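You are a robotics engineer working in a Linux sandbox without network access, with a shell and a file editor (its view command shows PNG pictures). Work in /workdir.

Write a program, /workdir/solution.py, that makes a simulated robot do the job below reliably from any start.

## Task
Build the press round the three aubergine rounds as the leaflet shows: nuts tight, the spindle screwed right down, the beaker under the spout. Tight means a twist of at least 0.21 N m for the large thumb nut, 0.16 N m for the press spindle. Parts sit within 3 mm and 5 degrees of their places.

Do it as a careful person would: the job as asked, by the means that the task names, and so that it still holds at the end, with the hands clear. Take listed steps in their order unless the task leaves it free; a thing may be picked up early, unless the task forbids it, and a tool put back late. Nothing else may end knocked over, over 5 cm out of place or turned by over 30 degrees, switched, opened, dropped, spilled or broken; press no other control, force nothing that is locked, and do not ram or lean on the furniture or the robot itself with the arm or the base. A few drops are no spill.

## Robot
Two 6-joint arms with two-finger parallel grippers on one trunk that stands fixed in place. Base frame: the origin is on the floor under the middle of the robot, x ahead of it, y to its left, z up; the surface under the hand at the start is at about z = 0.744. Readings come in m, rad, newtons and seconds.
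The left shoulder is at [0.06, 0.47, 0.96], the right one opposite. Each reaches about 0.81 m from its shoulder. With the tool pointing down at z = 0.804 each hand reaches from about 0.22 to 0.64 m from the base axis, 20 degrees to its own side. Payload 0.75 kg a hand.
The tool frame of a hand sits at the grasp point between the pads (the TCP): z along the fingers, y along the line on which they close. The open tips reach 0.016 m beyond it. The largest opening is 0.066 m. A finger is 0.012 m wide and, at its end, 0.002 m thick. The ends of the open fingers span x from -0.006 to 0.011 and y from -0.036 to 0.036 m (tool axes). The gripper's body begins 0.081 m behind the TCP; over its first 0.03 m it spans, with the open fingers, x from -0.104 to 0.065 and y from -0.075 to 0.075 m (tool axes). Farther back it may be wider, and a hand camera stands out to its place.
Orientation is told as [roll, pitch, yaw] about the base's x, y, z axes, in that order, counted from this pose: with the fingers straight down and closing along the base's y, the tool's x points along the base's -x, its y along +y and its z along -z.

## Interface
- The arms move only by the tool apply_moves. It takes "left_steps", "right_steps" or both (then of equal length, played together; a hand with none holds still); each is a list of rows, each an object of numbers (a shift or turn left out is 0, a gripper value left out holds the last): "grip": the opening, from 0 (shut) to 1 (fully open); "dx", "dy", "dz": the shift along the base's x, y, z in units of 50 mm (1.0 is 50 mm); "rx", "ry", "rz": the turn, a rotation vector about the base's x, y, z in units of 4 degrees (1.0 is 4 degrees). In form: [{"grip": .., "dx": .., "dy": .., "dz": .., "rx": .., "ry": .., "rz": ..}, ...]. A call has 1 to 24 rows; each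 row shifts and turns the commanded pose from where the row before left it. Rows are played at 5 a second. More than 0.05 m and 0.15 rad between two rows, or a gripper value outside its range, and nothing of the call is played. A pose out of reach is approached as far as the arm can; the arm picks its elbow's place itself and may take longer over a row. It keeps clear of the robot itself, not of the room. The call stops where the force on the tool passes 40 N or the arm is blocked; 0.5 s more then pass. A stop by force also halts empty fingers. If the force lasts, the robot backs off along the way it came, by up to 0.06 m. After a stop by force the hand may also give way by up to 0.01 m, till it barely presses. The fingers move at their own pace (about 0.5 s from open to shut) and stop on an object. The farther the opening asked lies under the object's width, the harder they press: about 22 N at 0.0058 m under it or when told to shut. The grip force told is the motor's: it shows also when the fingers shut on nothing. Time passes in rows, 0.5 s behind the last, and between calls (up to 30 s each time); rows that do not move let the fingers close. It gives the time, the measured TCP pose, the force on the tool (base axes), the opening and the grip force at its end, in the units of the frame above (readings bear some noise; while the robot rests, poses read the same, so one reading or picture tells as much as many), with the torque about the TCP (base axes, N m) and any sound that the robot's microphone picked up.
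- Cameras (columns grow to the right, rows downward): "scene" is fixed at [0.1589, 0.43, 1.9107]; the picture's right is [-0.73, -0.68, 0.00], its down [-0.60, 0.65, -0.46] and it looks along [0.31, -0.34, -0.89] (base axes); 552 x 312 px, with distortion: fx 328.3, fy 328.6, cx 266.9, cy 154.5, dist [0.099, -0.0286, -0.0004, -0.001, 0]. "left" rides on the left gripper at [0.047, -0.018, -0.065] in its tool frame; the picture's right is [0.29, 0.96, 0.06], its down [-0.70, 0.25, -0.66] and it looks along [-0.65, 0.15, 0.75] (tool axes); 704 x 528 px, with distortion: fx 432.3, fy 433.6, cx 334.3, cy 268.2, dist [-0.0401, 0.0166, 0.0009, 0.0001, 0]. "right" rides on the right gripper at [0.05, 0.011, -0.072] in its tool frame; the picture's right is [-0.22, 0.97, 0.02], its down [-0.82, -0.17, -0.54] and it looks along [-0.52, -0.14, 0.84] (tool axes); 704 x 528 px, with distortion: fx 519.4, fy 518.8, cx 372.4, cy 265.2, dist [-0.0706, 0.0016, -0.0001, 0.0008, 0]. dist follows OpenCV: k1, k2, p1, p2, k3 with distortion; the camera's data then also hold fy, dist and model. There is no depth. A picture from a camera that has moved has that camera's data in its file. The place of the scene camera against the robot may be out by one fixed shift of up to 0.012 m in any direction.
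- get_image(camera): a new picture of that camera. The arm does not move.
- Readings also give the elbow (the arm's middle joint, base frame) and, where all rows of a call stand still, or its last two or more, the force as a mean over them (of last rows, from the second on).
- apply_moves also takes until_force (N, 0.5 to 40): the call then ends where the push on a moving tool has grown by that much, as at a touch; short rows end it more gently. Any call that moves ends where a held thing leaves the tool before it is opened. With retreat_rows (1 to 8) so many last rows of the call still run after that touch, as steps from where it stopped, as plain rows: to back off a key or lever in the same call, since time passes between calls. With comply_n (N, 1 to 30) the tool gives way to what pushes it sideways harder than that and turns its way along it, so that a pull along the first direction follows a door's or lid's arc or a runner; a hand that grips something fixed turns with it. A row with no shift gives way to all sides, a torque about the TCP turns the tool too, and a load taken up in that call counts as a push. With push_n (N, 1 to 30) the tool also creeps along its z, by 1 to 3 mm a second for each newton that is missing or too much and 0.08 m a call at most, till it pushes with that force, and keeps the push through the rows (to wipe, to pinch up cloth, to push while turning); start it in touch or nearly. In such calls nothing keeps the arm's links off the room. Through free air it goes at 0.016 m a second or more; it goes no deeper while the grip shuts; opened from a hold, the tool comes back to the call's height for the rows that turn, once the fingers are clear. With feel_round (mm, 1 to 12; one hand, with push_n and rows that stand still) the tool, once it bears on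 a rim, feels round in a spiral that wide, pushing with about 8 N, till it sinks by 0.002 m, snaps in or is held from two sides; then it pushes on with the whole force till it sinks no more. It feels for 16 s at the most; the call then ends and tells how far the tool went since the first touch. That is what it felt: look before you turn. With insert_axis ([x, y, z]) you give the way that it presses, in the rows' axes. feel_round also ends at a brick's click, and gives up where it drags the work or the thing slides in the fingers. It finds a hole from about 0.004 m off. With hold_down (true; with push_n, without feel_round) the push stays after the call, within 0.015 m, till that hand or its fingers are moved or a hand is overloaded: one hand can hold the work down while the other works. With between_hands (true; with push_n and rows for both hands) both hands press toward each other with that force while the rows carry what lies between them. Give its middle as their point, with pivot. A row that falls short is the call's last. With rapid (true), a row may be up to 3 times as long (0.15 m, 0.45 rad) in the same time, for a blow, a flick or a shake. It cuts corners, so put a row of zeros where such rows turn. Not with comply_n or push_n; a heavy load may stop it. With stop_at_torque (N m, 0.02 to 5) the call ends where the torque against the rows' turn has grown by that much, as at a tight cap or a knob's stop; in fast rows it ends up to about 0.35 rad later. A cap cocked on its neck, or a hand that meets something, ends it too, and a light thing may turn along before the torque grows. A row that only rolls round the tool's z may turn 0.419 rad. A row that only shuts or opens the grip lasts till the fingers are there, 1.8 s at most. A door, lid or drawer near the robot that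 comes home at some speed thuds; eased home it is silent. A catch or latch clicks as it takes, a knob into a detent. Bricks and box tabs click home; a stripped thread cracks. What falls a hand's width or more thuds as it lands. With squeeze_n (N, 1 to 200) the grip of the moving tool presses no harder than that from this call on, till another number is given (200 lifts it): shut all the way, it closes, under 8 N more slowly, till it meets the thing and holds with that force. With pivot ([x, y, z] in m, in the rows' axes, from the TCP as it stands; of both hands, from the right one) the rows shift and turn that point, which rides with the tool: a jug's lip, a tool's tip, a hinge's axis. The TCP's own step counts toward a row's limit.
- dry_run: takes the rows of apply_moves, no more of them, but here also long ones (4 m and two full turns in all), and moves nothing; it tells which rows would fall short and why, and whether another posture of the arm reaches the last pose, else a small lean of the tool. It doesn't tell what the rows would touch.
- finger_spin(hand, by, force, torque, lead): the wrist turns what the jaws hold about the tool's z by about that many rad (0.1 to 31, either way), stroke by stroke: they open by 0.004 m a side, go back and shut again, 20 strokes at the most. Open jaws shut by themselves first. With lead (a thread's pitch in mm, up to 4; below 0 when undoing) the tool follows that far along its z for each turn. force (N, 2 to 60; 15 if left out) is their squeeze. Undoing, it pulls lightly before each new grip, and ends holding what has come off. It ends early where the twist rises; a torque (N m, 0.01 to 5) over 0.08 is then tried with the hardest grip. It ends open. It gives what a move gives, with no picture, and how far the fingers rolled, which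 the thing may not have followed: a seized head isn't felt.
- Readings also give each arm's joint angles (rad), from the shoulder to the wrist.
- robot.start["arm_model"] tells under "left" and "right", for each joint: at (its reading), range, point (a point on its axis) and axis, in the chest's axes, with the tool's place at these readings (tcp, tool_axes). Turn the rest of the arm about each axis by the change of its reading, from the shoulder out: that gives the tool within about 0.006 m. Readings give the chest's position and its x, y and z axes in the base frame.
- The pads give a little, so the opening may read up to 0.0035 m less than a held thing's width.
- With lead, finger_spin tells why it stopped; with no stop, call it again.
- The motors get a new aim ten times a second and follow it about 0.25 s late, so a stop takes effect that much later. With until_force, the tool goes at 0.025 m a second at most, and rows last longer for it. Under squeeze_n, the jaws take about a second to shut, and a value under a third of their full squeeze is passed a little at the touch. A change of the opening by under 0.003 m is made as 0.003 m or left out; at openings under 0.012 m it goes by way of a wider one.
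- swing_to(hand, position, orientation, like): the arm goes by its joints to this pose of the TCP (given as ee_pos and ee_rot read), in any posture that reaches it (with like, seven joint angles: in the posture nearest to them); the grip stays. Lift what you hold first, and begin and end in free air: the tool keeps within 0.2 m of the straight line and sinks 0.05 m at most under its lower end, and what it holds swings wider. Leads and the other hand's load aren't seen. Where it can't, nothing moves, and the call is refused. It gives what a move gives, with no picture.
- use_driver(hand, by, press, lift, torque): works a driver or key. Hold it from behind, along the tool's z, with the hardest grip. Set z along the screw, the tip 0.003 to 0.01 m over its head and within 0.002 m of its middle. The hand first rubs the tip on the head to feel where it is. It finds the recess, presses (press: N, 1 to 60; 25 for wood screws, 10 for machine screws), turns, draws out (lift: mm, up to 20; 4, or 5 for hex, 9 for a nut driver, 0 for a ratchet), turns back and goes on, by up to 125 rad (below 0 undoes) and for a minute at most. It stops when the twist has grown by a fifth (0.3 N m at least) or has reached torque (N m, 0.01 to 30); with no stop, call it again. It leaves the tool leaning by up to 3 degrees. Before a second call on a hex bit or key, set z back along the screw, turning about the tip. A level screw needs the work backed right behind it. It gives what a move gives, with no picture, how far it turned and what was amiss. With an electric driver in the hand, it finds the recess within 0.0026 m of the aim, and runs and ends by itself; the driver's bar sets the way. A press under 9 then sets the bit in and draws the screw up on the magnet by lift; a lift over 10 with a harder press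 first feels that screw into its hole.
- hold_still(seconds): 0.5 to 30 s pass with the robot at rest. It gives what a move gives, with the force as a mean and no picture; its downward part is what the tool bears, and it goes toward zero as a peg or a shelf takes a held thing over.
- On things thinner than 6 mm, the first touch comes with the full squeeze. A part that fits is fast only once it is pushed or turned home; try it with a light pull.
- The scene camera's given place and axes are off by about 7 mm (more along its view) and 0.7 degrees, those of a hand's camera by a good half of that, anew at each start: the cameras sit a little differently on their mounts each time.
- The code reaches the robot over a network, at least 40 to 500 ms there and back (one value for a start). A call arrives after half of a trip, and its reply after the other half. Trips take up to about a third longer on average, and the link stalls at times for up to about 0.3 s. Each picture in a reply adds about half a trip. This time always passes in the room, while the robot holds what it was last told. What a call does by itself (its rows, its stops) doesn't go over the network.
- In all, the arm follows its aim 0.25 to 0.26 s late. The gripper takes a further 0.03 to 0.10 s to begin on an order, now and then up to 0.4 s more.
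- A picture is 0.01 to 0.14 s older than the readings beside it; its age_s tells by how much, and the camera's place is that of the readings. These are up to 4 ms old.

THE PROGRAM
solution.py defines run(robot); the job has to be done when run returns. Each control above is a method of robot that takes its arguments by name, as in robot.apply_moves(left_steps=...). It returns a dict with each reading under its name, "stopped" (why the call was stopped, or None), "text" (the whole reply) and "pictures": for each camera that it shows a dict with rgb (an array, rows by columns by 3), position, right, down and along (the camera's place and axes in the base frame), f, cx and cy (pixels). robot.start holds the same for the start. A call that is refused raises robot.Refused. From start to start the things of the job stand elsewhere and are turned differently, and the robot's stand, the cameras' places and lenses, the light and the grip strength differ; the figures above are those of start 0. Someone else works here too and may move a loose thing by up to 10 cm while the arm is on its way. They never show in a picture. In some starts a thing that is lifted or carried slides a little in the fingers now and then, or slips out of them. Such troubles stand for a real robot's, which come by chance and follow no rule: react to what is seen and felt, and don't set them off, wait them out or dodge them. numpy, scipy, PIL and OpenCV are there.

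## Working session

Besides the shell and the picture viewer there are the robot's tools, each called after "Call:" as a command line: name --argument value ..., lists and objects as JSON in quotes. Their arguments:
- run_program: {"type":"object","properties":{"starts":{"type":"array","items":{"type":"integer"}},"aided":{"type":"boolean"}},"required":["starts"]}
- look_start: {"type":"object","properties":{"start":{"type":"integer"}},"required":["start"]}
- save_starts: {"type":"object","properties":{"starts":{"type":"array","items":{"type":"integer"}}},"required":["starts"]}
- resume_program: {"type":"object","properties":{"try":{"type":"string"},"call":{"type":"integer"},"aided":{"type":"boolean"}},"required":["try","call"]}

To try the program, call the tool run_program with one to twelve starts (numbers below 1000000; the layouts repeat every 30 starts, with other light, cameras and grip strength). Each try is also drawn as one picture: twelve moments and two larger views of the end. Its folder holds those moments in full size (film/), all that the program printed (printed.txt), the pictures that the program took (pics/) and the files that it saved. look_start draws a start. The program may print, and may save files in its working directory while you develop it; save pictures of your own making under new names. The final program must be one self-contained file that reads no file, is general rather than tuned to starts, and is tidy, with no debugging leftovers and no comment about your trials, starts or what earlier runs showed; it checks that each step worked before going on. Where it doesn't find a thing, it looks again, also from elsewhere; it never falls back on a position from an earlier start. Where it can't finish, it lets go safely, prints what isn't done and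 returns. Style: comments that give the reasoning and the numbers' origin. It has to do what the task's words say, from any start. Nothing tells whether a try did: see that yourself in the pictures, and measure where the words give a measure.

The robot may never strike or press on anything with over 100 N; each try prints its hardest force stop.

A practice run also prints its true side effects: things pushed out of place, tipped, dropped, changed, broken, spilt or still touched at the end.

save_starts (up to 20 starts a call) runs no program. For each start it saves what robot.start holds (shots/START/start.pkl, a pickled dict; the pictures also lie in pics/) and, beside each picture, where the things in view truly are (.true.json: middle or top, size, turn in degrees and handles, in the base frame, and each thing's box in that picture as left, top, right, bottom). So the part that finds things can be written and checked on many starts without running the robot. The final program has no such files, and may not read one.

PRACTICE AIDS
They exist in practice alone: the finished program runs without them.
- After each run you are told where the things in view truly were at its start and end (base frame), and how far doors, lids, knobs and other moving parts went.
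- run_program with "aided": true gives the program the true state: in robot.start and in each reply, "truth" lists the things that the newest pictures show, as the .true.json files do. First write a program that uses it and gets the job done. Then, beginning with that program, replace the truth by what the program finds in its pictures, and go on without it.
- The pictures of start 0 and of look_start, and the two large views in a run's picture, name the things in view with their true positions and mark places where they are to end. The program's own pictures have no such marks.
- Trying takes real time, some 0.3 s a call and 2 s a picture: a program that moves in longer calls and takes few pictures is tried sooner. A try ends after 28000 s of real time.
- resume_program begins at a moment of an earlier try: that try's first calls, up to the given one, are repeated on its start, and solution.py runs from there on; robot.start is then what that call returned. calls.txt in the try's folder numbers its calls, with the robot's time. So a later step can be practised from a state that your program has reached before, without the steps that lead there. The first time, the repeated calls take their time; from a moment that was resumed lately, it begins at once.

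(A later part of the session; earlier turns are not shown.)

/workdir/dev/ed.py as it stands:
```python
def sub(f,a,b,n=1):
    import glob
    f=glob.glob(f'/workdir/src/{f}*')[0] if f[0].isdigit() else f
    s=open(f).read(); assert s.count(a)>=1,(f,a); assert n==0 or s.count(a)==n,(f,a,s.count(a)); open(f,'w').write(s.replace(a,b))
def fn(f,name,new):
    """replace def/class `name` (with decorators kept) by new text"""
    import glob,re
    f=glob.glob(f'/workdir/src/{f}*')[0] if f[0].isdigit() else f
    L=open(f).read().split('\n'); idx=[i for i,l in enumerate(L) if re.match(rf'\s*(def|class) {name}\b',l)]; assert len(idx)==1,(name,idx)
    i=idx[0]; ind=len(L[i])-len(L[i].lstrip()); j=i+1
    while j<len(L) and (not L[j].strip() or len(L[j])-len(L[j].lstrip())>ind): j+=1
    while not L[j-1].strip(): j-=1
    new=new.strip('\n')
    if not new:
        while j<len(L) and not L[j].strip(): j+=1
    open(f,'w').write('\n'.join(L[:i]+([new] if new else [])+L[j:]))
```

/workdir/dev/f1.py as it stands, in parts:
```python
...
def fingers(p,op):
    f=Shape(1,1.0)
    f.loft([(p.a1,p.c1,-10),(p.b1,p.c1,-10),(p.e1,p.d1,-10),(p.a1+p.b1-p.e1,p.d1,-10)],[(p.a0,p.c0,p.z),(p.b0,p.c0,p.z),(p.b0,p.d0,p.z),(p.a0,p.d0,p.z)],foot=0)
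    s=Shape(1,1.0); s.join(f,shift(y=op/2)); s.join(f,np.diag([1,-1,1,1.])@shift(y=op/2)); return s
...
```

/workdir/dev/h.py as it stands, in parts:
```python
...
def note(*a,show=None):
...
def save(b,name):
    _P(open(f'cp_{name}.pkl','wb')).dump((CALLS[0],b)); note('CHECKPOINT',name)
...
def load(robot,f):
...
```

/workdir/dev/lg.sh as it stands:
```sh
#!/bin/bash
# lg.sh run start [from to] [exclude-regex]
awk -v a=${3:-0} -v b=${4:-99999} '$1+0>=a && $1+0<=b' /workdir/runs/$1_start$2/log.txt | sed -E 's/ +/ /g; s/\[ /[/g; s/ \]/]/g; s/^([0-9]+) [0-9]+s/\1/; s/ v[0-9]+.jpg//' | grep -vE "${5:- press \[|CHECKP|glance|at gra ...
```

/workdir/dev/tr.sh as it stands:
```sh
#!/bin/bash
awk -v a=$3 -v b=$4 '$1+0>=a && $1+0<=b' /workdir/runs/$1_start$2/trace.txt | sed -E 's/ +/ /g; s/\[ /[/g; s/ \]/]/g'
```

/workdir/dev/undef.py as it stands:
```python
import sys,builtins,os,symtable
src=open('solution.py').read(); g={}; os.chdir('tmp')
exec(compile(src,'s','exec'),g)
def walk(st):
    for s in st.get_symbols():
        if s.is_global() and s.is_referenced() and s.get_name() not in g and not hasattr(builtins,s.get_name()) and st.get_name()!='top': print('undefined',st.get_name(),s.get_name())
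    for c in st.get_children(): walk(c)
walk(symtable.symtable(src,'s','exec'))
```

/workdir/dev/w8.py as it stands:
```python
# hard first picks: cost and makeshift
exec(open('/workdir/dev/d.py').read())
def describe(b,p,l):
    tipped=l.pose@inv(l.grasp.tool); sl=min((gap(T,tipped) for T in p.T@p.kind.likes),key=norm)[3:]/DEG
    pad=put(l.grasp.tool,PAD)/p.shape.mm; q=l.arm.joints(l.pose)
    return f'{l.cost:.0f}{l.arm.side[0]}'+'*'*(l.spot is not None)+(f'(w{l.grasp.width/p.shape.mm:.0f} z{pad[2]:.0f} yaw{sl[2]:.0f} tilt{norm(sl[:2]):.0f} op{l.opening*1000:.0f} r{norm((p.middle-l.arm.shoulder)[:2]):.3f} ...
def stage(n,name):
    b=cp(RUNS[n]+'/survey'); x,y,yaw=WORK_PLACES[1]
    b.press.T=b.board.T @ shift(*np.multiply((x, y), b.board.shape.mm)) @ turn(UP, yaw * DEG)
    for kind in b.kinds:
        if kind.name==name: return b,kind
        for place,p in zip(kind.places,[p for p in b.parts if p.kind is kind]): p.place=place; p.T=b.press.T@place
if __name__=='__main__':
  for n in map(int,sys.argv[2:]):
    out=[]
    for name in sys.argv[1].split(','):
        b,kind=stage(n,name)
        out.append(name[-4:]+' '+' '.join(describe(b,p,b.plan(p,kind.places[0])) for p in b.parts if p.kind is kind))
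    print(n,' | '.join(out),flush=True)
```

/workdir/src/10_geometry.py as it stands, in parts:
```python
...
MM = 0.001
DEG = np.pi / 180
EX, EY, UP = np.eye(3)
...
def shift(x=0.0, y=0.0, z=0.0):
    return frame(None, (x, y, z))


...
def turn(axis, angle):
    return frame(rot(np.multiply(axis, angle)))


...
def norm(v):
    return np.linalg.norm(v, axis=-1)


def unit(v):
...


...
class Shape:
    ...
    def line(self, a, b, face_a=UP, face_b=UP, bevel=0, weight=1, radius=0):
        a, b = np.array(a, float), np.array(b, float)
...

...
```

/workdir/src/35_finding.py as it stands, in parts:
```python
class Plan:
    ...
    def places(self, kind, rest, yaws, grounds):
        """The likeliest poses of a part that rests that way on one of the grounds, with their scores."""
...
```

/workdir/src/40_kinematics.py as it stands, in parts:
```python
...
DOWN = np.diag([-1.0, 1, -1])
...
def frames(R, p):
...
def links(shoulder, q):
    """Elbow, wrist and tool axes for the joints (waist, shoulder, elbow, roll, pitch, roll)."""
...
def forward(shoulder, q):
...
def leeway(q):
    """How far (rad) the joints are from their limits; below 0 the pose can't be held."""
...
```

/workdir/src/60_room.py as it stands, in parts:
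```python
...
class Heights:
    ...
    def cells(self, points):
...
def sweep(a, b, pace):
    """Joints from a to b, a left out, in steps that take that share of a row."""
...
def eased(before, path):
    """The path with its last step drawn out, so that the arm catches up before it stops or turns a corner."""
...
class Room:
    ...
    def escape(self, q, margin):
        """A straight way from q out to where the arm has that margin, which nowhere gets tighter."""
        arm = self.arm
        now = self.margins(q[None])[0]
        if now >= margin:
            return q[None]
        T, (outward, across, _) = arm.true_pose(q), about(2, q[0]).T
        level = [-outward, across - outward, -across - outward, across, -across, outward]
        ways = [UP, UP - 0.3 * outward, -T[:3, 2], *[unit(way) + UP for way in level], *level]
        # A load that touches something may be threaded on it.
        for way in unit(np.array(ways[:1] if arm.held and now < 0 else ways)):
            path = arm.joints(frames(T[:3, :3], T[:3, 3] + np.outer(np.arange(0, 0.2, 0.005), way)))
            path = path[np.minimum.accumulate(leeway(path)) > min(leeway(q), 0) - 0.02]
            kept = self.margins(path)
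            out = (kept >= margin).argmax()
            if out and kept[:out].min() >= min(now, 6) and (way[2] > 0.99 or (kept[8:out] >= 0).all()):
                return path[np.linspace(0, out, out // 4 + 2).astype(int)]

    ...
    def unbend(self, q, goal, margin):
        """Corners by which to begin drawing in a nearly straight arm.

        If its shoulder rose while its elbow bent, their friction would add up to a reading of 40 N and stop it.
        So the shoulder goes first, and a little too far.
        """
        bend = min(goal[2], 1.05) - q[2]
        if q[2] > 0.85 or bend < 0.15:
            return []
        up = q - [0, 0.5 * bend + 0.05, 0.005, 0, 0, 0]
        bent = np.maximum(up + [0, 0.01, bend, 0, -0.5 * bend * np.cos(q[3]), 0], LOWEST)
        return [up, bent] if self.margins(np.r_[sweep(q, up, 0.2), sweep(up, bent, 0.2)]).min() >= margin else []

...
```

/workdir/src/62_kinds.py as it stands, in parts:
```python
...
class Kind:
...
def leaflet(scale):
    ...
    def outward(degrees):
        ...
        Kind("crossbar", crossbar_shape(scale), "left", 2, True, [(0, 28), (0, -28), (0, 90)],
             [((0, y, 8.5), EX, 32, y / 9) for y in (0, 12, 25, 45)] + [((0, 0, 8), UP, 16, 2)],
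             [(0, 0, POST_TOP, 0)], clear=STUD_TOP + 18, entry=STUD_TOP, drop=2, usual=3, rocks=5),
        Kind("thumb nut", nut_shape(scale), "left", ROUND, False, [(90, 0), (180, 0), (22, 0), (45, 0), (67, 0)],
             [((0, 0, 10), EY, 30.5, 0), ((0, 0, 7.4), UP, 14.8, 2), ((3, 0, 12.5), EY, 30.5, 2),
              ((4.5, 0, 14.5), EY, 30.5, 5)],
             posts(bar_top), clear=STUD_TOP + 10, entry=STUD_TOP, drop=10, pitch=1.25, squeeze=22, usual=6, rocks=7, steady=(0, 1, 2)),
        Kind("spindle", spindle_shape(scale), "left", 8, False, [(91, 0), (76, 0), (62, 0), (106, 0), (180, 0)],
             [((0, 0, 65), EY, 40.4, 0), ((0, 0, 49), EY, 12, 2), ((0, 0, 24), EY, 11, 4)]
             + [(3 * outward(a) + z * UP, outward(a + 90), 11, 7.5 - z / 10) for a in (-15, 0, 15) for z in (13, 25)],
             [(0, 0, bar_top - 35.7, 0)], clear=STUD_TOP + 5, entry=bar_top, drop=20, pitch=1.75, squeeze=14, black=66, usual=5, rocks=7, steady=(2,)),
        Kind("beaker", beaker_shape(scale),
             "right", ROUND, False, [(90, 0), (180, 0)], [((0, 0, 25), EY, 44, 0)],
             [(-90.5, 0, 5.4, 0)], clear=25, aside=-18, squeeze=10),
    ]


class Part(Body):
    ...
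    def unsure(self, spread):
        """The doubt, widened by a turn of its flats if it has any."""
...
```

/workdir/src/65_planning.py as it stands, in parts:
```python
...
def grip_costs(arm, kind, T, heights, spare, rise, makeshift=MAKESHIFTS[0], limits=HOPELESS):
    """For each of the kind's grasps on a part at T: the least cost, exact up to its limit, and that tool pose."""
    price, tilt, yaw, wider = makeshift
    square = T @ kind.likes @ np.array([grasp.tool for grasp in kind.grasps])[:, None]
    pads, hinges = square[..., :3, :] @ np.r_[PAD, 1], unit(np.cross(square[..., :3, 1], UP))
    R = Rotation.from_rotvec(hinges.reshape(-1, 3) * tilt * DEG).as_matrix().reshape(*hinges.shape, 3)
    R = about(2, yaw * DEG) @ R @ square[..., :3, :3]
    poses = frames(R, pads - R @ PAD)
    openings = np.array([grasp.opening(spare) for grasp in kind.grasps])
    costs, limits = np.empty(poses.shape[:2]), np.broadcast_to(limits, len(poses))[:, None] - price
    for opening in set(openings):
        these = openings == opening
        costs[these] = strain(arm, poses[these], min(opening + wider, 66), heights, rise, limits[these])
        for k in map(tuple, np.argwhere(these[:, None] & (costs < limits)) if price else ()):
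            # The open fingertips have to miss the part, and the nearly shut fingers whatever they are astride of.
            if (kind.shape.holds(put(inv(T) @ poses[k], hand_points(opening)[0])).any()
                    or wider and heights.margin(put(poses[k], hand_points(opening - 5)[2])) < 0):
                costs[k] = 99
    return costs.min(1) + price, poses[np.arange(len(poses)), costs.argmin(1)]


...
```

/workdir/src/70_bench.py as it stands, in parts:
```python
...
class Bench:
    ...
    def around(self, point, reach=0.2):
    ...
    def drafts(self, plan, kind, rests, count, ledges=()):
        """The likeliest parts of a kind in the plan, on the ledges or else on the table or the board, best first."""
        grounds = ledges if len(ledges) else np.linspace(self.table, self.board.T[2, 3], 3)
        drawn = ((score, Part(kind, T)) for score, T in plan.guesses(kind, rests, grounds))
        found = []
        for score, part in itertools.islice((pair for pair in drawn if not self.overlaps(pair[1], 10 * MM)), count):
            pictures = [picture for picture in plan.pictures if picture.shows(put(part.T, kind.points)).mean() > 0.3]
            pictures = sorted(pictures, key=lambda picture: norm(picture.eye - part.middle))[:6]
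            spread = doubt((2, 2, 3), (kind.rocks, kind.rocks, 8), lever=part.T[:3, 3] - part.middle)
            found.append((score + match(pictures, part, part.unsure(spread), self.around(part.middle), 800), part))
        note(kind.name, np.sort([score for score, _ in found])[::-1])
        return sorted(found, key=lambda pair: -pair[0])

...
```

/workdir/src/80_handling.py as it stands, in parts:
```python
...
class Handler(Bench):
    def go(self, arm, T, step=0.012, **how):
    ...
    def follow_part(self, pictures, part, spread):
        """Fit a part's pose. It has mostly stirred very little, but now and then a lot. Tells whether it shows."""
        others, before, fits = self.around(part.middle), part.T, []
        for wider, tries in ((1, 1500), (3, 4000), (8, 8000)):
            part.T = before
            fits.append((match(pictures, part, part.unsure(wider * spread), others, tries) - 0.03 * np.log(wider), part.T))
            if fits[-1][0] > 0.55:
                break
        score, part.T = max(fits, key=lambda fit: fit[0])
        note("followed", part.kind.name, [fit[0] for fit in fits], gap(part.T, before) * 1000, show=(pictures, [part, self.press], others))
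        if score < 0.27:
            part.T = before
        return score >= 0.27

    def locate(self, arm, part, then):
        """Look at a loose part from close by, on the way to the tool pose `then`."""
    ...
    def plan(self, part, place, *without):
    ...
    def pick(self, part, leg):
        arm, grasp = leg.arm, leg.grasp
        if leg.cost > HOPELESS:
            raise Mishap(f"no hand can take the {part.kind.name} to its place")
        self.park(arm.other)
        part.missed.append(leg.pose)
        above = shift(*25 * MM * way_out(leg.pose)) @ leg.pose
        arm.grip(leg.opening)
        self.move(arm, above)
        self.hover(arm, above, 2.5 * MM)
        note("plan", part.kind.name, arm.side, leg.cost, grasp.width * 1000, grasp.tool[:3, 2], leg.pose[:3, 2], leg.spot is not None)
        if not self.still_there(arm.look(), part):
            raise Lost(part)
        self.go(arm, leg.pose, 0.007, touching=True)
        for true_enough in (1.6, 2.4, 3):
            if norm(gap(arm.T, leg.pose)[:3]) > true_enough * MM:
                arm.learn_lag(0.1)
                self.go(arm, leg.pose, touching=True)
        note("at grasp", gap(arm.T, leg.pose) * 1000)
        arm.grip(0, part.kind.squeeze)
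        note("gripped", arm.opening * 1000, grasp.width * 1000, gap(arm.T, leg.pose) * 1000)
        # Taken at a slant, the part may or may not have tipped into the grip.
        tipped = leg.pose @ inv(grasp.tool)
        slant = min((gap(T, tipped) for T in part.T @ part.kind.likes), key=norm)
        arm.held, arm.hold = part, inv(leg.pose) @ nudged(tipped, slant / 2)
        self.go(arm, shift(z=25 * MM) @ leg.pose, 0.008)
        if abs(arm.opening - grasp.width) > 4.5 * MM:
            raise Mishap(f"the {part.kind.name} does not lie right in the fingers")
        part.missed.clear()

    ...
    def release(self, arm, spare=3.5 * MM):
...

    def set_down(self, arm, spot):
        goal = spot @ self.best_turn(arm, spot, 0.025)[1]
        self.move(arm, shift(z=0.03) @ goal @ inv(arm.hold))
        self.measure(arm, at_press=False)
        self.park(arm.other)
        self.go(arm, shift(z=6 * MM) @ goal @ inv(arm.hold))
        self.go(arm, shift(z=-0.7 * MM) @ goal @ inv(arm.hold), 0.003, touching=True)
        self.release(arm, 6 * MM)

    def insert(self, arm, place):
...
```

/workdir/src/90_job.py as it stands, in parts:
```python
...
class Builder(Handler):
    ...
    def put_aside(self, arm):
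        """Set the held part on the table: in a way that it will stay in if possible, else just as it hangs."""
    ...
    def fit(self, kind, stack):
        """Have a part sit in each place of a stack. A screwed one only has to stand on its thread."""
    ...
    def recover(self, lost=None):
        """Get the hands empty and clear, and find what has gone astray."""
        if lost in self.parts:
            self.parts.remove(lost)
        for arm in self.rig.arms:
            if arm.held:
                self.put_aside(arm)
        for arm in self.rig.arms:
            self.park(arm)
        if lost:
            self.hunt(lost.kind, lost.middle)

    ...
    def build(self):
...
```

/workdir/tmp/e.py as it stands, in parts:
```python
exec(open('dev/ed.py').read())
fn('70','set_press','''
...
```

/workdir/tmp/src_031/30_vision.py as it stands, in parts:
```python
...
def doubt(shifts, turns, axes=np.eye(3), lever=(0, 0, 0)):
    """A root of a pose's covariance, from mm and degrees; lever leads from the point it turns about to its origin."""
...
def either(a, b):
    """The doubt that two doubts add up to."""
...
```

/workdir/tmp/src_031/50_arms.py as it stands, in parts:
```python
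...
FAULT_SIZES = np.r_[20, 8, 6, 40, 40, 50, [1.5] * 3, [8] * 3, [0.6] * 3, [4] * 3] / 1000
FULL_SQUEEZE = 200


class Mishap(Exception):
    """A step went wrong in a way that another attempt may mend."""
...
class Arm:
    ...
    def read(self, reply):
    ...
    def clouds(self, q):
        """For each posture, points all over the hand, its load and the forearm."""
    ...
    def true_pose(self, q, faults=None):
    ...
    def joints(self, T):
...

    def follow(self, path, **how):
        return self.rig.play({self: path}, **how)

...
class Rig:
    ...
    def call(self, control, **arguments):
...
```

View /workdir/tmp/a.png

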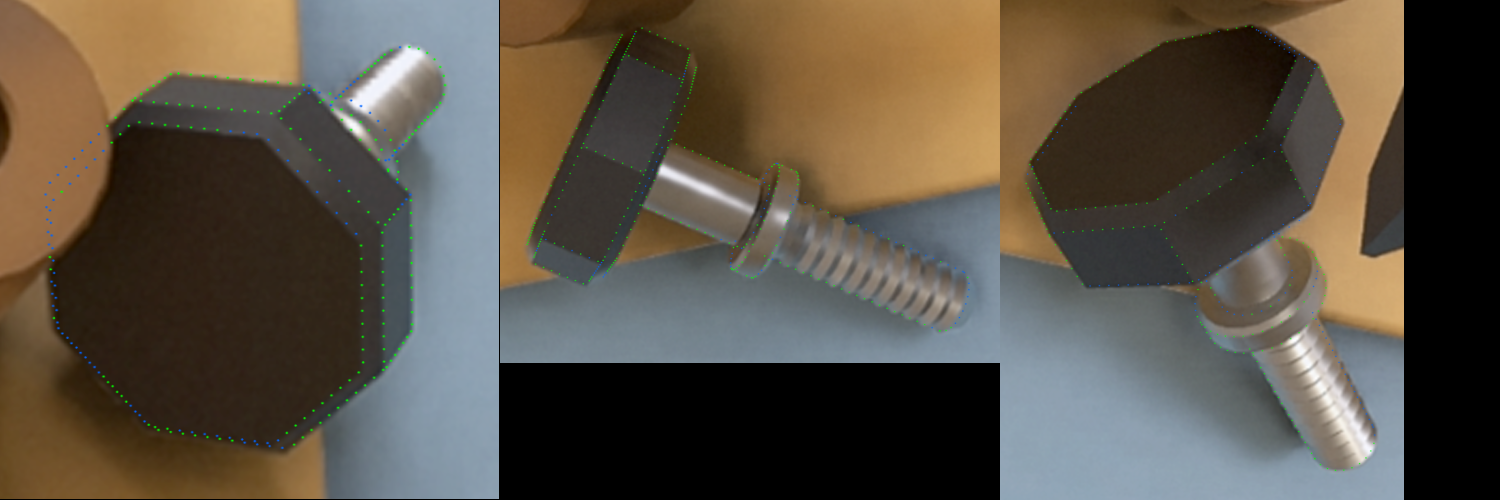

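```bash
cd /workdir && python3 - <<'E'
exec(open('dev/ed.py').read())
sub('62','[((0, 0, 65), EY, 40.4, 0), ((0, 0, 49), EY, 12, 2), ((0, 0, 24), EY, 11, 4)]','[((0, 0, 65), EY, 40.4, 0), ((0, 0, 49), EY, 12, 2), ((0, 0, 24), EY, 11, 4), ((-14, 0, 66), UP, 14, 3)]')
sub('65','''    costs, limits = np.empty(poses.shape[:2]), np.broadcast_to(limits, len(poses))[:, None] - price
''','''    # A wide pinch that is far askew bears on two corners, and flips the part out.
    askew = np.array([grasp.width for grasp in kind.grasps]) * np.sin(max(abs(tilt), abs(yaw)) * DEG)
    prices = price + 2 * np.maximum(askew / MM - 7.5, 0)
    costs, limits = np.empty(poses.shape[:2]), (limits - prices)[:, None]
''')
sub('65','return costs.min(1) + price, poses','return costs.min(1) + prices, poses')
fn('62','unsure','''
    def match(self, pictures, spread, others, tries):
        """Find the pose within the doubt. The flats of a screwed part may be turned any way."""
        before, fits = self.T, []
        if self.kind.pitch:
            spread = either(spread, doubt(0, (0, 0, 6), before))
        for roll in (0, 1, -1) if self.kind.pitch else (0,):
            self.T = before @ turn(UP, roll * 13 * DEG)
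            fits.append((match(pictures, self, spread, others, tries), self.T))
        score, self.T = max(fits, key=lambda fit: fit[0])
        return score
''')
sub('80','match(pictures, part, part.unsure(wider * spread), others, tries)','part.match(pictures, wider * spread, others, tries)')
sub('70','match(pictures, part, part.unsure(spread), self.around(part.middle), 800)','part.match(pictures, spread, self.around(part.middle), 800)')
E
grep -n "def nut_shape" -A6 src/20_shapes.py; grep -n "unsure" src/*.py
export OMP_NUM_THREADS=1 OPENBLAS_NUM_THREADS=1
(timeout 560 python3 dev/w8.py "spindle" 1 3 6 9 12 13 14 18 21 23 25 26 27 > tmp/w8a.txt 2>&1 &  python3 tmp/t.py | grep -v "^-\?[0-9]* 0\.[0-9]* \[" ; wait); cat tmp/w8a.txt
```

```text
70:def nut_shape(scale):
71-    shape = Shape(scale, 1.5).prism(ngon(12, 15.5), 4.8, 14.8, sides=0).cylinder(9.3, 0, 4.8, top=0)
72-    for side in (1, -1):
73-        shape.line((0, 0, 4.8), (0, 0, 14.8), radius=15.8 * side)
74-    return shape.circle(4.1, 14.8).circle(4.1, 0, face=-1)
75-
76-
[[ 0.841   0.0187 -0.5407  0.776 ]
 [-0.4664  0.5314 -0.7072  0.3551]
 [ 0.2741  0.8469  0.4557  0.7377]
 [ 0.      0.      0.      1.    ]] [[ 0.9999  0.0117 -0.      0.5639]
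 [-0.0117  0.9999  0.0002 -0.0067]
 [ 0.     -0.0002  1.      0.7443]
 [ 0.      0.      0.      1.    ]] 0.0009519664167167057 [0.702  0.3201 0.7442]
followed spindle [np.float64(0.5314178560285557), np.float64(0.4986841689357945), np.float64(0.46923910520163903)] [   0.9594    0.3169    1.9257 -248.733  -351.1514   64.3453]
[[ 0.7019 -0.2875 -0.6517  0.777 ]
 [-0.2997  0.7108 -0.6364  0.3554]
 [ 0.6461  0.642   0.4127  0.7385]
 [ 0.      0.      0.      1.    ]]
23l*(w14 z66 yaw-12 tilt0 op39 r0.708)
[[-0.6865  0.5051  0.5231  0.7363]
 [ 0.063   0.758  -0.6492  0.3267]
 [-0.7244 -0.4127 -0.5522  0.7858]
 [ 0.      0.      0.      1.    ]] [-0.0048  1.1726  0.8352 -1.196   0.7798  1.0645]
[[ 0.6986 -0.2968 -0.651   0.7769]
 [-0.2972  0.7074 -0.6414  0.3559]
 [ 0.6509  0.6415  0.406   0.7402]
 [ 0.      0.      0.      1.    ]]
23l*(w14 z66 yaw-12 tilt0 op39 r0.708)
[[-0.6817  0.5035  0.5309  0.736 ]
 [ 0.0619  0.7627 -0.6438  0.3269]
 [-0.729  -0.406  -0.5511  0.7856]
 [ 0.      0.      0.      1.    ]] [-0.0065  1.1645  0.8534 -1.2083  0.765   1.0823]
1 ndle 13l(w40 z65 yaw-0 tilt4 op49 r0.721)
3 ndle 11l*
6 ndle 10l*
9 ndle 11l
12 ndle 26l*(w11 z13 yaw-4 tilt4 op21 r0.728)
13 ndle 13l*(w14 z66 yaw0 tilt0 op24 r0.664)
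14 ndle 11l*
18 ndle 14l*(w12 z49 yaw-0 tilt0 op21 r0.673)
21 ndle 10l*
23 ndle 16l*(w14 z66 yaw0 tilt0 op24 r0.685)
25 ndle 11l*(w40 z65 yaw-0 tilt4 op49 r0.690)
26 ndle 14l*(w14 z66 yaw-0 tilt0 op23 r0.714)
27 ndle 15l*(w40 z65 yaw8 tilt0 op49 r0.708)
```

```bash
cd /workdir && python3 - <<'E'
exec(open('dev/ed.py').read())
sub('62','''            spread = either(spread, doubt(0, (0, 0, 6), before))
        for roll in (0, 1, -1) if self.kind.pitch else (0,):
            self.T = before @ turn(UP, roll * 13 * DEG)
''','''            spread = either(spread, doubt(0, (0, 0, 9), before))
        for roll in (0, 15, -15) if self.kind.spins == 8 else (0,):
            self.T = before @ turn(UP, roll * DEG)
''')
sub('50','''    def follow(self, path, **how):''','''    def lifted(self, q, heights):
        """Joints that hold the tool so much higher than q does.

        If the shoulder of a nearly straight arm rises while its elbow bends, their friction reads as 35 N, and a
        load takes that past the 40 N that stop the arm. So the elbow yields nothing, and the tool drifts outward.
        """
        T, shifts = self.true_pose(q), np.outer(heights, UP)
        if self.held and q[2] < NEARLY_STRAIGHT:
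            wrist = links(0, q)[1]
            shifts = unit(wrist + shifts) * np.maximum(norm(wrist + shifts), norm(wrist) + MM)[:, None] - wrist
        return self.joints(frames(T[:3, :3], T[:3, 3] + shifts))

    def follow(self, path, **how):''')
sub('50','FULL_SQUEEZE = 200\n','FULL_SQUEEZE = 200\nNEARLY_STRAIGHT = 0.95      # of the elbow\n')
sub('60','''        for way in unit(np.array(ways[:1] if arm.held and now < 0 else ways)):
            path = arm.joints(frames(T[:3, :3], T[:3, 3] + np.outer(np.arange(0, 0.2, 0.005), way)))
            path = path[np.minimum.accumulate(leeway(path)) > min(leeway(q), 0) - 0.02]
''','''        for way in unit(np.array(ways[:1] if arm.held and now < 0 else ways)):
            far, upward = np.arange(0.005, 0.2, 0.005), way[2] > 0.99
            path = np.r_[[q], arm.lifted(q, far) if upward else arm.joints(frames(T[:3, :3], T[:3, 3] + np.outer(far, way)))]
            path = path[np.minimum.accumulate(leeway(path)) > min(leeway(q), 0) - 0.04]
''')
sub('60','(way[2] > 0.99 or (kept','(upward or (kept')
sub('60','''        """Corners by which to begin drawing in a nearly straight arm.

        If its shoulder rose while its elbow bent, their friction would add up to a reading of 40 N and stop it.
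        So the shoulder goes first, and a little too far.
        """
        bend = min(goal[2], 1.05) - q[2]
        if q[2] > 0.85 or bend < 0.15:
            return []
        up = q - [0, 0.5 * bend + 0.05, 0.005, 0, 0, 0]
''','''        """Corners by which to begin drawing in a nearly straight arm.

        The shoulder goes first, and a little too far, so that its friction and the elbow's don't add up.
        """
        bend = min(goal[2], NEARLY_STRAIGHT + 0.1) - q[2]
        if q[2] > NEARLY_STRAIGHT or bend < (0.02 if self.arm.held else 0.2):
            return []
        up = q - [0, 0.5 * bend + 0.05, 0.01, 0, 0, 0]
''')
sub('80','''        self.go(arm, shift(z=25 * MM) @ leg.pose, 0.008)
        if abs(arm.opening - grasp.width) > 4.5 * MM:
''','''        if not arm.follow(arm.lifted(arm.q, np.array([6, 12, 18, 25, 25]) * MM)):
            raise Mishap(f"the {part.kind.name} does not come up")
        if abs(arm.opening - grasp.width) > 4.5 * MM:
''')
sub('80','''    def set_down(self, arm, spot):''','''    def let_go(self, arm):
        """Lower the held part onto whatever is under it, and open the fingers."""
        heights, cloud = self.heights(arm.held), arm.clouds(arm.q[None])[0]
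        free = (cloud[:, 2] - heights.map[heights.cells(cloud)]).min()
        arm.follow([arm.q, *itertools.takewhile(lambda q: leeway(q) > -0.1, arm.line(shift(z=-max(free, 0)) @ arm.T, 0.008))],
                   touching=True)
        self.release(arm)

    def set_down(self, arm, spot):''')
sub('90','''        for arm in self.rig.arms:
            if arm.held:
                self.put_aside(arm)
''','''        for arm, way in itertools.product(self.rig.arms, (self.put_aside, self.put_aside, self.let_go)):
            with suppress(Mishap):
                if arm.held:
                    way(arm)
''')
E
sed -n 1,40p src/10_geometry.py; cat build.sh; cat dev/r2.py; grep -n "load(" dev/r*.py | head
```

```text
import itertools
from functools import cache, cached_property, lru_cache
from typing import NamedTuple

import cv2
import numpy as np
from scipy.sparse.csgraph import dijkstra
from scipy.spatial import cKDTree
from scipy.spatial.transform import Rotation

MM = 0.001
DEG = np.pi / 180
EX, EY, UP = np.eye(3)


# ---------------------------------------------------------------- geometry

def frame(R=None, p=(0, 0, 0)):
    T = np.eye(4)
    if R is not None:
        T[:3, :3] = R
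    T[:3, 3] = p
    return T


def shift(x=0.0, y=0.0, z=0.0):
    return frame(None, (x, y, z))


def rot(v):
    return cv2.Rodrigues(np.array(v, float))[0]


def rotvec(R):
    return Rotation.from_matrix(R[:3, :3]).as_rotvec()


def turn(axis, angle):
    return frame(rot(np.multiply(axis, angle)))

#!/bin/bash
# ./build.sh [extra dev files...]
cd /workdir; python - "$@" <<'P'
import sys,glob
open('solution.py','w').write('\n\n\n'.join(open(f).read().strip('\n') for f in sorted(glob.glob('src/*.py'))+sys.argv[1:])+'\n')
compile(open('solution.py').read(),'solution.py','exec')
P
wc -l solution.py
class Partial(Builder):
    def plan_steps(b):
        super().plan_steps()
        b.steps[1:]=[s for s in b.steps[1:] if any(k in s[0] for k in ('nearer','crossbar','nut','spindle'))]
def run(robot):
    b=Partial(Rig(Counted(robot)))
    try: b.build()
    except Exception as e: note(traceback.format_exc()); print(repr(e))
    save(b,'end')
dev/r3.py:22:    b=load(robot,f'/workdir/runs/020_start0/cp_mouth.pkl'); CALLS[0]=292
dev/rr.py:3:    d=json.load(open(f[:-4]+'.json')); d['rgb']=cv2.imread(f)[...,::-1]; return Picture(d)
```

```bash
cd /workdir && sed -i 's/^import itertools$/import itertools\nfrom contextlib import suppress/' src/10_geometry.py && cat > dev/r4.py <<'E'
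def run(robot):
    for f,count in eval(open('/workdir/dev/resume.txt').read()):
        b=load(robot,'/workdir/runs/%s/cp_%s.pkl'%tuple(f.split('/')))
        if all(norm(a.told[:3,3]-robot.start[a.side+'_ee_pos'])<.004 for a in b.rig.arms): break
    else: print('no checkpoint fits'); return
    b.steps=[(s[0],getattr(b,s[1].__name__),*s[2:]) for s in b.steps[:count]]
    try: b.build()
    except Exception as e: note(traceback.format_exc()); print(repr(e))
    save(b,'end')
E
for s in 22 25 10 8; do grep -B1 -E "NEXT fit (hoop|crossbar|spindle)" runs/034_start$s/log.txt | tail -2 | tr '\n' ' '; echo; done
echo "[('034_start22/19',1),('034_start25/19',1),('034_start8/04',2),('034_start10/09',1)]" > dev/resume.txt; ./build.sh dev/h.py dev/r4.py; python3 dev/undef.py
```

```text
325 1002s CHECKPOINT 19  325 1002s NEXT fit hoop  
295 951s CHECKPOINT 19  295 951s NEXT fit hoop  
863 2544s CHECKPOINT 09  863 2544s NEXT fit crossbar  
1159 3771s CHECKPOINT 04  1159 3771s NEXT fit spindle  
2433 solution.py
```

Call:
resume_program --try "034_start22" --call 325 --aided true

```text
start 22: the program ran to its end; ended at 969 s after 99 calls; force stops 9, the hardest at 40 N; side effects: ap base was pushed out of place; picture: runs/035_start22/film.png
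truly, at the start (base frame, m): aubergine round middle [0.424, -0.011, 0.766], turned 153.0 degrees; aubergine round middle [0.453, -0.091, 0.766], turned -83.0 degrees; aubergine round middle [0.463, -0.176, 0.766], turned -83.0 degrees; post sleeve middle [0.597, -0.274, 0.757], turned 9.0 degrees; post sleeve middle [0.664, -0.26, 0.769], turned 176.0 degrees; press hoop middle [0.696, -0.13, 0.764], turned 76.0 degrees; press stave middle [0.402, 0.328, 0.804], turned 97.0 degrees; press stave middle [0.396, 0.384, 0.804], turned 97.0 degrees; press stave middle [0.389, 0.441, 0.804], turned 97.0 degrees; press stave middle [0.382, 0.497, 0.804], turned -83.0 degrees; press stave middle [0.466, 0.335, 0.804], turned 97.0 degrees; press stave middle [0.46, 0.392, 0.804], turned 97.0 degrees; press stave middle [0.428, 0.449, 0.804], turned 93.0 degrees; press stave middle [0.427, 0.495, 0.804], turned 97.0 degrees; pressing plate middle [0.543, -0.06, 0.776], turned 167.0 degrees; press crossbar middle [0.532, 0.422, 0.765], turned -73.0 degrees
truly, at the end (base frame, m): aubergine round middle [0.417, 0.179, 0.836], turned -1.0 degrees; aubergine round middle [0.417, 0.179, 0.853], turned 2.0 degrees; aubergine round middle [0.417, 0.178, 0.87], turned 2.0 degrees; post sleeve middle [0.452, 0.106, 0.841], turned 94.0 degrees; post sleeve middle [0.382, 0.252, 0.841], turned 64.0 degrees; press hoop middle [0.708, -0.124, 0.764], turned 67.0 degrees; press stave middle [0.401, 0.328, 0.804], turned 97.0 degrees; press stave middle [0.395, 0.384, 0.804], turned 97.0 degrees; press stave middle [0.388, 0.441, 0.804], turned 97.0 degrees; press stave middle [0.382, 0.497, 0.804], turned -83.0 degrees; press stave middle [0.465, 0.335, 0.804], turned 97.0 degrees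; press stave middle [0.459, 0.392, 0.804], turned 97.0 degrees; press stave middle [0.427, 0.449, 0.804], turned 93.0 degrees; press stave middle [0.426, 0.495, 0.804], turned 97.0 degrees; pressing plate middle [0.542, -0.06, 0.776], turned 167.0 degrees; press crossbar middle [0.531, 0.422, 0.765], turned -73.0 degrees
Stopped: the right arm was stopped on its way. Not done: fit hoop
```

Call:
resume_program --try "034_start8" --call 1159 --aided true

```text
start 8: the program ran to its end; ended at 3159 s after 212 calls; force stops 0; side effects: ap base was pushed out of place; picture: runs/036_start8/film.png
truly, at the start (base frame, m): aubergine round middle [0.47, -0.177, 0.752], turned -100.0 degrees; aubergine round middle [0.478, -0.256, 0.752], turned -90.0 degrees; aubergine round middle [0.477, -0.341, 0.752], turned -90.0 degrees; post sleeve middle [0.551, -0.34, 0.767], turned -174.0 degrees; post sleeve middle [0.603, -0.455, 0.743], turned 176.0 degrees; press hoop middle [0.718, -0.37, 0.75], turned 94.0 degrees; press stave middle [0.477, 0.168, 0.791], turned 90.0 degrees; press stave middle [0.477, 0.225, 0.791], turned 87.0 degrees; press stave middle [0.477, 0.282, 0.791], turned 90.0 degrees; press stave middle [0.478, 0.339, 0.791], turned -90.0 degrees; press stave middle [0.542, 0.167, 0.791], turned 90.0 degrees; press stave middle [0.542, 0.224, 0.791], turned 90.0 degrees; press stave middle [0.542, 0.282, 0.791], turned 90.0 degrees; press stave middle [0.542, 0.339, 0.791], turned 90.0 degrees; pressing plate middle [0.586, -0.234, 0.762], turned 153.0 degrees; press crossbar middle [0.627, 0.271, 0.751], turned -77.0 degrees
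truly, at the end (base frame, m): post sleeve middle [0.455, 0.096, 0.828], turned -51.0 degrees; press hoop middle [0.477, 0.019, 0.858], turned 106.0 degrees; press stave middle [0.52, 0.03, 0.846], turned 107.0 degrees; press stave middle [0.439, 0.039, 0.846], turned 62.0 degrees; press stave middle [0.456, -0.021, 0.846], turned -28.0 degrees; press stave middle [0.435, 0.006, 0.846], turned -74.0 degrees; press stave middle [0.516, -0.003, 0.846], turned 63.0 degrees; press stave middle [0.498, 0.057, 0.846], turned -28.0 degrees; pressing plate middle [0.478, 0.018, 0.884], turned 124.0 degrees; press crossbar middle [0.477, 0.017, 0.931], turned -74.0 degrees; drip beaker middle [0.557, -0.153, 0.761], turned -176.0 degrees; large thumb nut middle [0.455, 0.096, 0.946], turned 63.0 degrees; large thumb nut middle [0.5, -0.06, 0.946], turned 61.0 degrees; press spindle middle [0.477, 0.017, 0.94], turned 103.0 degrees
```

```bash
cd /workdir; dev/tr.sh 035 22 335 352; dev/lg.sh 035 22 325 352; dev/lg.sh 036 8 | grep -vE "turned|stroke " | head -40
```

```text
336 775 r 5 T 1 [-0.86 -0.1 -0.84 -0.17 3.23 1.36] dq [-0.15 -1.76 5.16 2.97 -0.66 -2.81] way [0 1 -1 -1 -1 1] q [0.42 1.19 0.66 -0.08 0.67 0.22] F [-26.0, -11.7, 5.7] [-0.03, 0.22, -0.04] 14.0
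338 778 r 5 F 1 [-2.41 -1.43 -10.03 -7.59 13.46 -0.5] dq [0.02 11.81 4.21 -2.06 -0.53 1.22] way [0 -1 -1 1 1 -1] q [0.42 1.17 0.64 -0.07 0.72 0.21] F [5.8, 1.7, -10.7] [-0.06, -0.31, 0.0] 3.9
339 780 r 65 F 0 [422.55 -139.36 1.14 -30.59 -7.95 -2589.97] dq [-411.84 313.24 -645.11 -718.38 -657.7 2469.95] way [1 1 1 1 1 -1] q [0.42 1.16 0.63 -0.06 0.74 0.2] F [2.0, 0.8, -0.9] [0.04, -0.15, -0.04] 3.9
340 782 r 65 F 0 [431.44 -134.77 26.46 13.64 -6.95 -2585.28] dq [-411.09 320.03 -731.16 -713.81 -611.8 2456.88] way [1 1 1 1 1 -1] q [0.42 1.17 0.55 -0.06 0.79 0.19] F [8.8, 3.7, 0.0] [-0.13, 0.09, -0.03] 3.9
341 784 r 48 F 0 [438.38 -132.16 44.87 60.32 -6.33 -2580.54] dq [-411.74 323.48 -785.2 -713.07 -596.28 2448.22] way [1 1 1 1 1 -1] q [0.42 1.17 0.49 -0.06 0.8 0.18] F [8.3, 3.5, 0.9] [-0.08, 0.14, -0.03] 3.9
342 786 r 9 T 1 [9.76 3.83 43.37 18.61 -62. 6.48] dq [-0.48 -54.67 -6.71 -4.36 -3.43 -7.33] way [1 1 -1 -1 -1 1] q [0.42 1.21 0.49 -0.08 0.7 0.19] F [-30.5, -13.6, 1.2] [-0.09, -0.31, 0.04] 3.9
344 789 r 5 F 1 [6.12 1.78 28. 20.51 -39.15 -1.72] dq [-1.87 -13.69 -45.42 4.51 14.84 -3.05] way [0 -1 -1 1 1 -1] q [0.41 1.17 0.43 -0.07 0.75 0.18] F [-3.1, 0.2, -7.1] [0.04, -0.32, 0.0] 10.9
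346 799 r 43 F 1 [-1.74 0.03 -10.66 -7.19 3.03 4.33] dq [4.36 -7.42 41.19 -7.79 -33.55 -0.39] way [-1 -1 1 1 1 -1] q [-0.38 -0.44 1.98 0.06 1.63 -0.38] F [10.2, -3.6, 5.1] [-0.1, -0.23, -0.04] 10.9
348 805 r 18 F 1 [-0.09 1.21 -4.6 -3.25 9.36 0.65] dq [1.4 12.92 -11.73 1.36 8.58 0.58] way [1 1 -1 -1 -1 1] q [0.48 0.78 0.87 0.05 0.99 0.02] F [-22.7, -12.3, -1.8] [-0.02, 0.15, 0.01] 65.8
351 812 r 27 F 1 [1.36 0.38 -0.71 4.54 -23.03 -0.82] dq [0.41 0.85 10.81 34.61 -15.16 -46.67] way [-1 1 1 1 -1 1] q [0.18 0.95 0.96 1.24 0.76 1.95] F [1.4, -0.5, 4.4] [-0.04, 0.06, 0.3] 65.8
332 followed hoop [0.53 0.47 0.44] [-0.77 -0.86 0.84 -1.51 -3.32 7.06]
334 plan hoop right 14.672 3.803 [0.53 0.3 -0.79] [0.59 0.17 -0.79] True 
337 gripped 3.900 3.803 [-0.39 0.32 -0.64 2.13 0.74 1.72] 
339 STOP stopped in row 5 (right hand): the force on the tool passed its limit at 40 N (the readings are from after the stop); the
339 MISHAP the right arm was stopped on its way ['persist', 'fit', 'fetch', 'set_down', 'move'] 
340 STOP stopped in row 6 (right hand): the force on the tool passed its limit at 40 N (the readings are from after the stop); the
341 STOP stopped in row 5 (right hand): the force on the tool passed its limit at 40 N (the readings are from after the stop); the
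352 followed hoop [0.05 0.06 0.05] [1.05 -17.65 -2.49 -32.81 -26.44 81.38]
352 MISHAP the hoop is not where it was ['persist', 'fit', 'fetch', 'locate'] 
1163 followed spindle [0.49 0.45 0.43] [1.26 0.36 2.47 225.91 168.2 -278.52]
1166 plan spindle left 22.798 13.328 [0.61 0.79 0.] [0.53 -0.65 -0.55] True 
1169 gripped 13.000 13.328 [0.25 -0.14 1.17 -1. -7.73 -4.04] 
1179 followed spindle [0.44 0.43 0.39] [-1.74 1.42 3.18 67.2 -46.06 61.47]
1190 followed spindle [0.44 0.4 0.38] [-2.4 1.74 -0.89 8.62 2.1 4.51]
1192 plan spindle left 0.865 38.459 [0.71 0. -0.71] [0. 0.52 -0.86] False 
1195 gripped 38.200 38.459 [0.47 -1.25 0.41 -3.42 -3.81 0.63] 
1196 turn 0.487 
1203 followed spindle [0.49 0.46 0.43] [-0.81 0.11 -0.8 3.13 1.88 -2.66]
1213 followed spindle [0.48 0.45 0.42] [0.01 -0.17 -0.08 0.46 -3.2 14.62]
1214 peck [0. 0.] [1.12 -0.17 -2.91] [0.6 -1.8 5.2] 
1215 peck [0. 0.] [1.13 -1.45 -2.84] [1.9 -1.5 6.] 
1216 peck [0. 0.] [0.9 -0.59 -2.93] [1.6 -1.4 5.1] 
1217 peck [-0.2 0.] [0.3 -1.43 -3.93] [1.2 -2.1 5.6] 
1218 placed [1.66 -0.83 -1.26 -1.38 2.04 1.06] 
1225 followed spindle [0.52 0.49 0.46] [0.12 -0.97 2.74 0.83 -5.28 -12.3]
1225 checked 1.000 0.306 [-0.15 -0.96 11.9] 
1225 NEXT tighten spindle 
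1225 strokes left 2.070 13 [0.61 0. -0.79] 11.901 
1369 followed spindle [0.56] [0.12 -0.83 0.36 1.34 -3.58 327.13]
1369 checked 1.081 0.219 [-0.11 -0.83 0.6] 
1369 NEXT [] 
```

```bash
cd /workdir && cat > dev/r5.py <<'E'
def run(robot):
    b=load(robot,'/workdir/runs/034_start22/cp_19.pkl'); kind=b.kinds[2]; part=[p for p in b.parts if p.kind is kind][0]
    leg=b.plan(part,kind.places[0]); b.locate(leg.arm,part,leg.pose); leg=b.plan(part,kind.places[0]); b.pick(part,leg); arm=leg.arm
    def say(t,ok=None): note('X',t,ok,np.round(arm.q[[1,2,4]]*1000),'aim-q',np.round((arm.aim-arm.q)[[1,2,4]]*1000),b.rig.reply['right_contact_force'])
    say('lifted'); ok=arm.follow(arm.lifted(arm.q,np.array([6,12,18,25,25])*MM)); say('lifted',ok); q0=arm.q.copy(); q0[2]=.66; q0[1]-=.03
    def back():
        ok=arm.follow(eased(arm.q,sweep(arm.q,q0,.3))); say('back',ok)
    def to(d,pace,name):
        a=arm.q; ok=arm.follow(eased(a,sweep(a,a+np.array([0,d[0],d[1],0,d[2],0]),pace))); say(name,ok)
    try:
        back()
        for k in range(5): to((-.05,-.002,0),.2,'E step')
        back()
        to((-.25,-.08,0),.5,'A up'); to((.03,.45,-.2),.5,'A bend'); back()
        to((-.25,-.01,0),.12,'B up slow'); back()
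        to((-.25,-.01,0),.5,'B up fast'); back()
        to((-.27,.4,-.13),.1,'C direct slow'); back()
        T=forward(arm.shoulder,q0+[0,-.35,.45,0,-.1,0]); arm.aim=q0+[0,-.35,.45,0,-.1,0]
        r=b.rig.call("swing_to", hand=arm.side, position=T[:3, 3].tolist(),orientation=Rotation.from_matrix(T[:3, :3] @ DOWN).as_euler("xyz").tolist(),like=np.insert(arm.aim, 2, 0).tolist()); say('D swing',r['stopped'])
    except Exception as e: note(traceback.format_exc())
E
./build.sh dev/h.py dev/r5.py
```

```text
2444 solution.py
```

Call:
resume_program --try "034_start22" --call 325 --aided true

```text
start 22: the program ran to its end; ended at 836 s after 32 calls; force stops 14, the hardest at 40 N; side effects: ap base was pushed out of place; ap hoop is still touched; picture: runs/037_start22/film.png
truly, at the start (base frame, m): aubergine round middle [0.424, -0.011, 0.766], turned 153.0 degrees; aubergine round middle [0.453, -0.091, 0.766], turned -83.0 degrees; aubergine round middle [0.463, -0.176, 0.766], turned -83.0 degrees; post sleeve middle [0.597, -0.274, 0.757], turned 9.0 degrees; post sleeve middle [0.664, -0.26, 0.769], turned 176.0 degrees; press hoop middle [0.696, -0.13, 0.764], turned 76.0 degrees; press stave middle [0.402, 0.328, 0.804], turned 97.0 degrees; press stave middle [0.396, 0.384, 0.804], turned 97.0 degrees; press stave middle [0.389, 0.441, 0.804], turned 97.0 degrees; press stave middle [0.382, 0.497, 0.804], turned -83.0 degrees; press stave middle [0.466, 0.335, 0.804], turned 97.0 degrees; press stave middle [0.46, 0.392, 0.804], turned 97.0 degrees; press stave middle [0.428, 0.449, 0.804], turned 93.0 degrees; press stave middle [0.427, 0.495, 0.804], turned 97.0 degrees; pressing plate middle [0.543, -0.06, 0.776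], turned 167.0 degrees; press crossbar middle [0.532, 0.422, 0.765], turned -73.0 degrees
truly, at the end (base frame, m): aubergine round middle [0.417, 0.179, 0.836], turned -1.0 degrees; aubergine round middle [0.417, 0.179, 0.853], turned 2.0 degrees; aubergine round middle [0.417, 0.178, 0.87], turned 2.0 degrees; post sleeve middle [0.452, 0.106, 0.841], turned 94.0 degrees; post sleeve middle [0.382, 0.252, 0.841], turned 64.0 degrees; press hoop middle [0.67, -0.141, 0.771], turned 81.0 degrees; press stave middle [0.401, 0.328, 0.804], turned 97.0 degrees; press stave middle [0.395, 0.384, 0.804], turned 97.0 degrees; press stave middle [0.388, 0.441, 0.804], turned 97.0 degrees; press stave middle [0.382, 0.497, 0.804], turned -83.0 degrees; press stave middle [0.465, 0.335, 0.804], turned 97.0 degrees; press stave middle [0.459, 0.392, 0.804], turned 97.0 degrees; press stave middle [0.427, 0.449, 0.804], turned 93.0 degrees; press stave middle [0.426, 0.495, 0.804], turned 97.0 degrees; pressing plate middle [0.542, -0.06, 0.776], turned 167.0 degrees; press crossbar middle [0.531, 0.422, 0.765], turned -73.0 degrees
```

```bash
cd /workdir; dev/lg.sh 037 22 330
```

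```text
332 followed hoop [0.54 0.47 0.48] [-1.05 -1.03 0.9 -1.62 -2.67 6.3]
334 plan hoop right 14.628 3.803 [0.53 0.3 -0.79] [0.59 0.17 -0.79] True 
337 gripped 4.200 3.803 [0.02 0.74 0.38 2.13 -2.22 0.06] 
338 X lifted None [1165. 637. 715.] aim-q [-67. -14. 1.] [14.7 6.6 -10.9] 
339 X lifted True [1167. 614. 773.] aim-q [-102. -8. -10.] [14.4 6.6 -17.6] 
340 STOP stopped in row 2 (right hand): the force on the tool passed its limit at 40 N (the readings are from after the stop); the
340 X back False [1163. 631. 773.] aim-q [0. 0. 0.] [-15.9 -7.1 -0.3] 
341 STOP stopped in row 6 (right hand): the force on the tool passed its limit at 40 N (the readings are from after the stop); the
341 X E step False [1164. 533. 807.] aim-q [0. 0. 0.] [0.4 -0.1 0.1] 
342 STOP stopped in row 7 (right hand): the force on the tool passed its limit at 40 N (the readings are from after the stop); the
342 X E step False [1170. 467. 834.] aim-q [0. 0. 0.] [5. 1.8 -0.5] 
343 STOP stopped in row 7 (right hand): the force on the tool passed its limit at 40 N (the readings are from after the stop); the
343 X E step False [1184. 382. 866.] aim-q [0. 0. 0.] [-1.4 -0.1 -0.7] 
344 X E step True [1162. 196. 954.] aim-q [-1195631. 2414543. -1217402.] [-1.4 -0.3 -6.5] 
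345 SHORT ['right hand out of reach, approached as far as the arm canrow 1 (row 1: the arm is stretched; short by 0.023 m and 0.01
346 X E step False [1174. 482. 950.] aim-q [-15. -2. 0.] [4. 1.7 1.4] 
347 STOP stopped in row 3 (right hand): the force on the tool passed its limit at 40 N (the readings are from after the stop); the
347 X back False [1172. 545. 891.] aim-q [0. 0. 0.] [-24.7 -9.8 -1.5] 
348 STOP stopped in row 5 (right hand): the force on the tool passed its limit at 40 N (the readings are from after the stop); the
348 X A up False [1186. 412. 950.] aim-q [0. 0. 0.] [-22.4 -9.6 -0.2] 
349 STOP stopped in row 8 (right hand): the force on the tool passed its limit at 40 N (the readings are from after the stop); the
349 X A bend False [1105. 781. 732.] aim-q [0. 0. 0.] [-22.5 -10.3 0.2] 
350 X back True [1143. 621. 781.] aim-q [-5. -17. -0.] [-4.5 -1.5 0.4] 
351 STOP stopped in row 5 (right hand): the force on the tool passed its limit at 40 N (the readings are from after the stop); the
351 X B up slow False [1144. 583. 801.] aim-q [0. 0. 0.] [-1.6 -0.4 -0.9] 
352 STOP stopped in row 4 (right hand): the force on the tool passed its limit at 40 N (the readings are from after the stop); the
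352 X back False [1144. 584. 807.] aim-q [0. 0. 0.] [-29.5 -12.1 -1.] 
353 STOP stopped in row 3 (right hand): the force on the tool passed its limit at 40 N (the readings are from after the stop); the
353 X B up fast False [1144. 572. 807.] aim-q [0. 0. 0.] [10.5 5.1 0.2] 
354 STOP stopped in row 4 (right hand): the force on the tool passed its limit at 40 N (the readings are from after the stop); the
354 X back False [1143. 595. 799.] aim-q [0. 0. 0.] [-27. -13. -1.] 
355 STOP stopped in row 4 (right hand): the force on the tool passed its limit at 40 N (the readings are from after the stop); the
355 X C direct slow False [1144. 591. 805.] aim-q [0. 0. 0.] [-27.6 -12.6 -1.] 
356 STOP stopped in row 4 (right hand): the force on the tool passed its limit at 40 N (the readings are from after the stop); the
356 X back False [1140. 600. 797.] aim-q [0. 0. 0.] [-27.5 -12.1 -0.1] 
357 STOP stopped (right hand): the force on the tool passed its limit at 40 N (the readings are from after the stop); the commande
357 X D swing stopped (right hand): the force on the tool passed its limit at 40 N (the readings are from after the stop); the com
```

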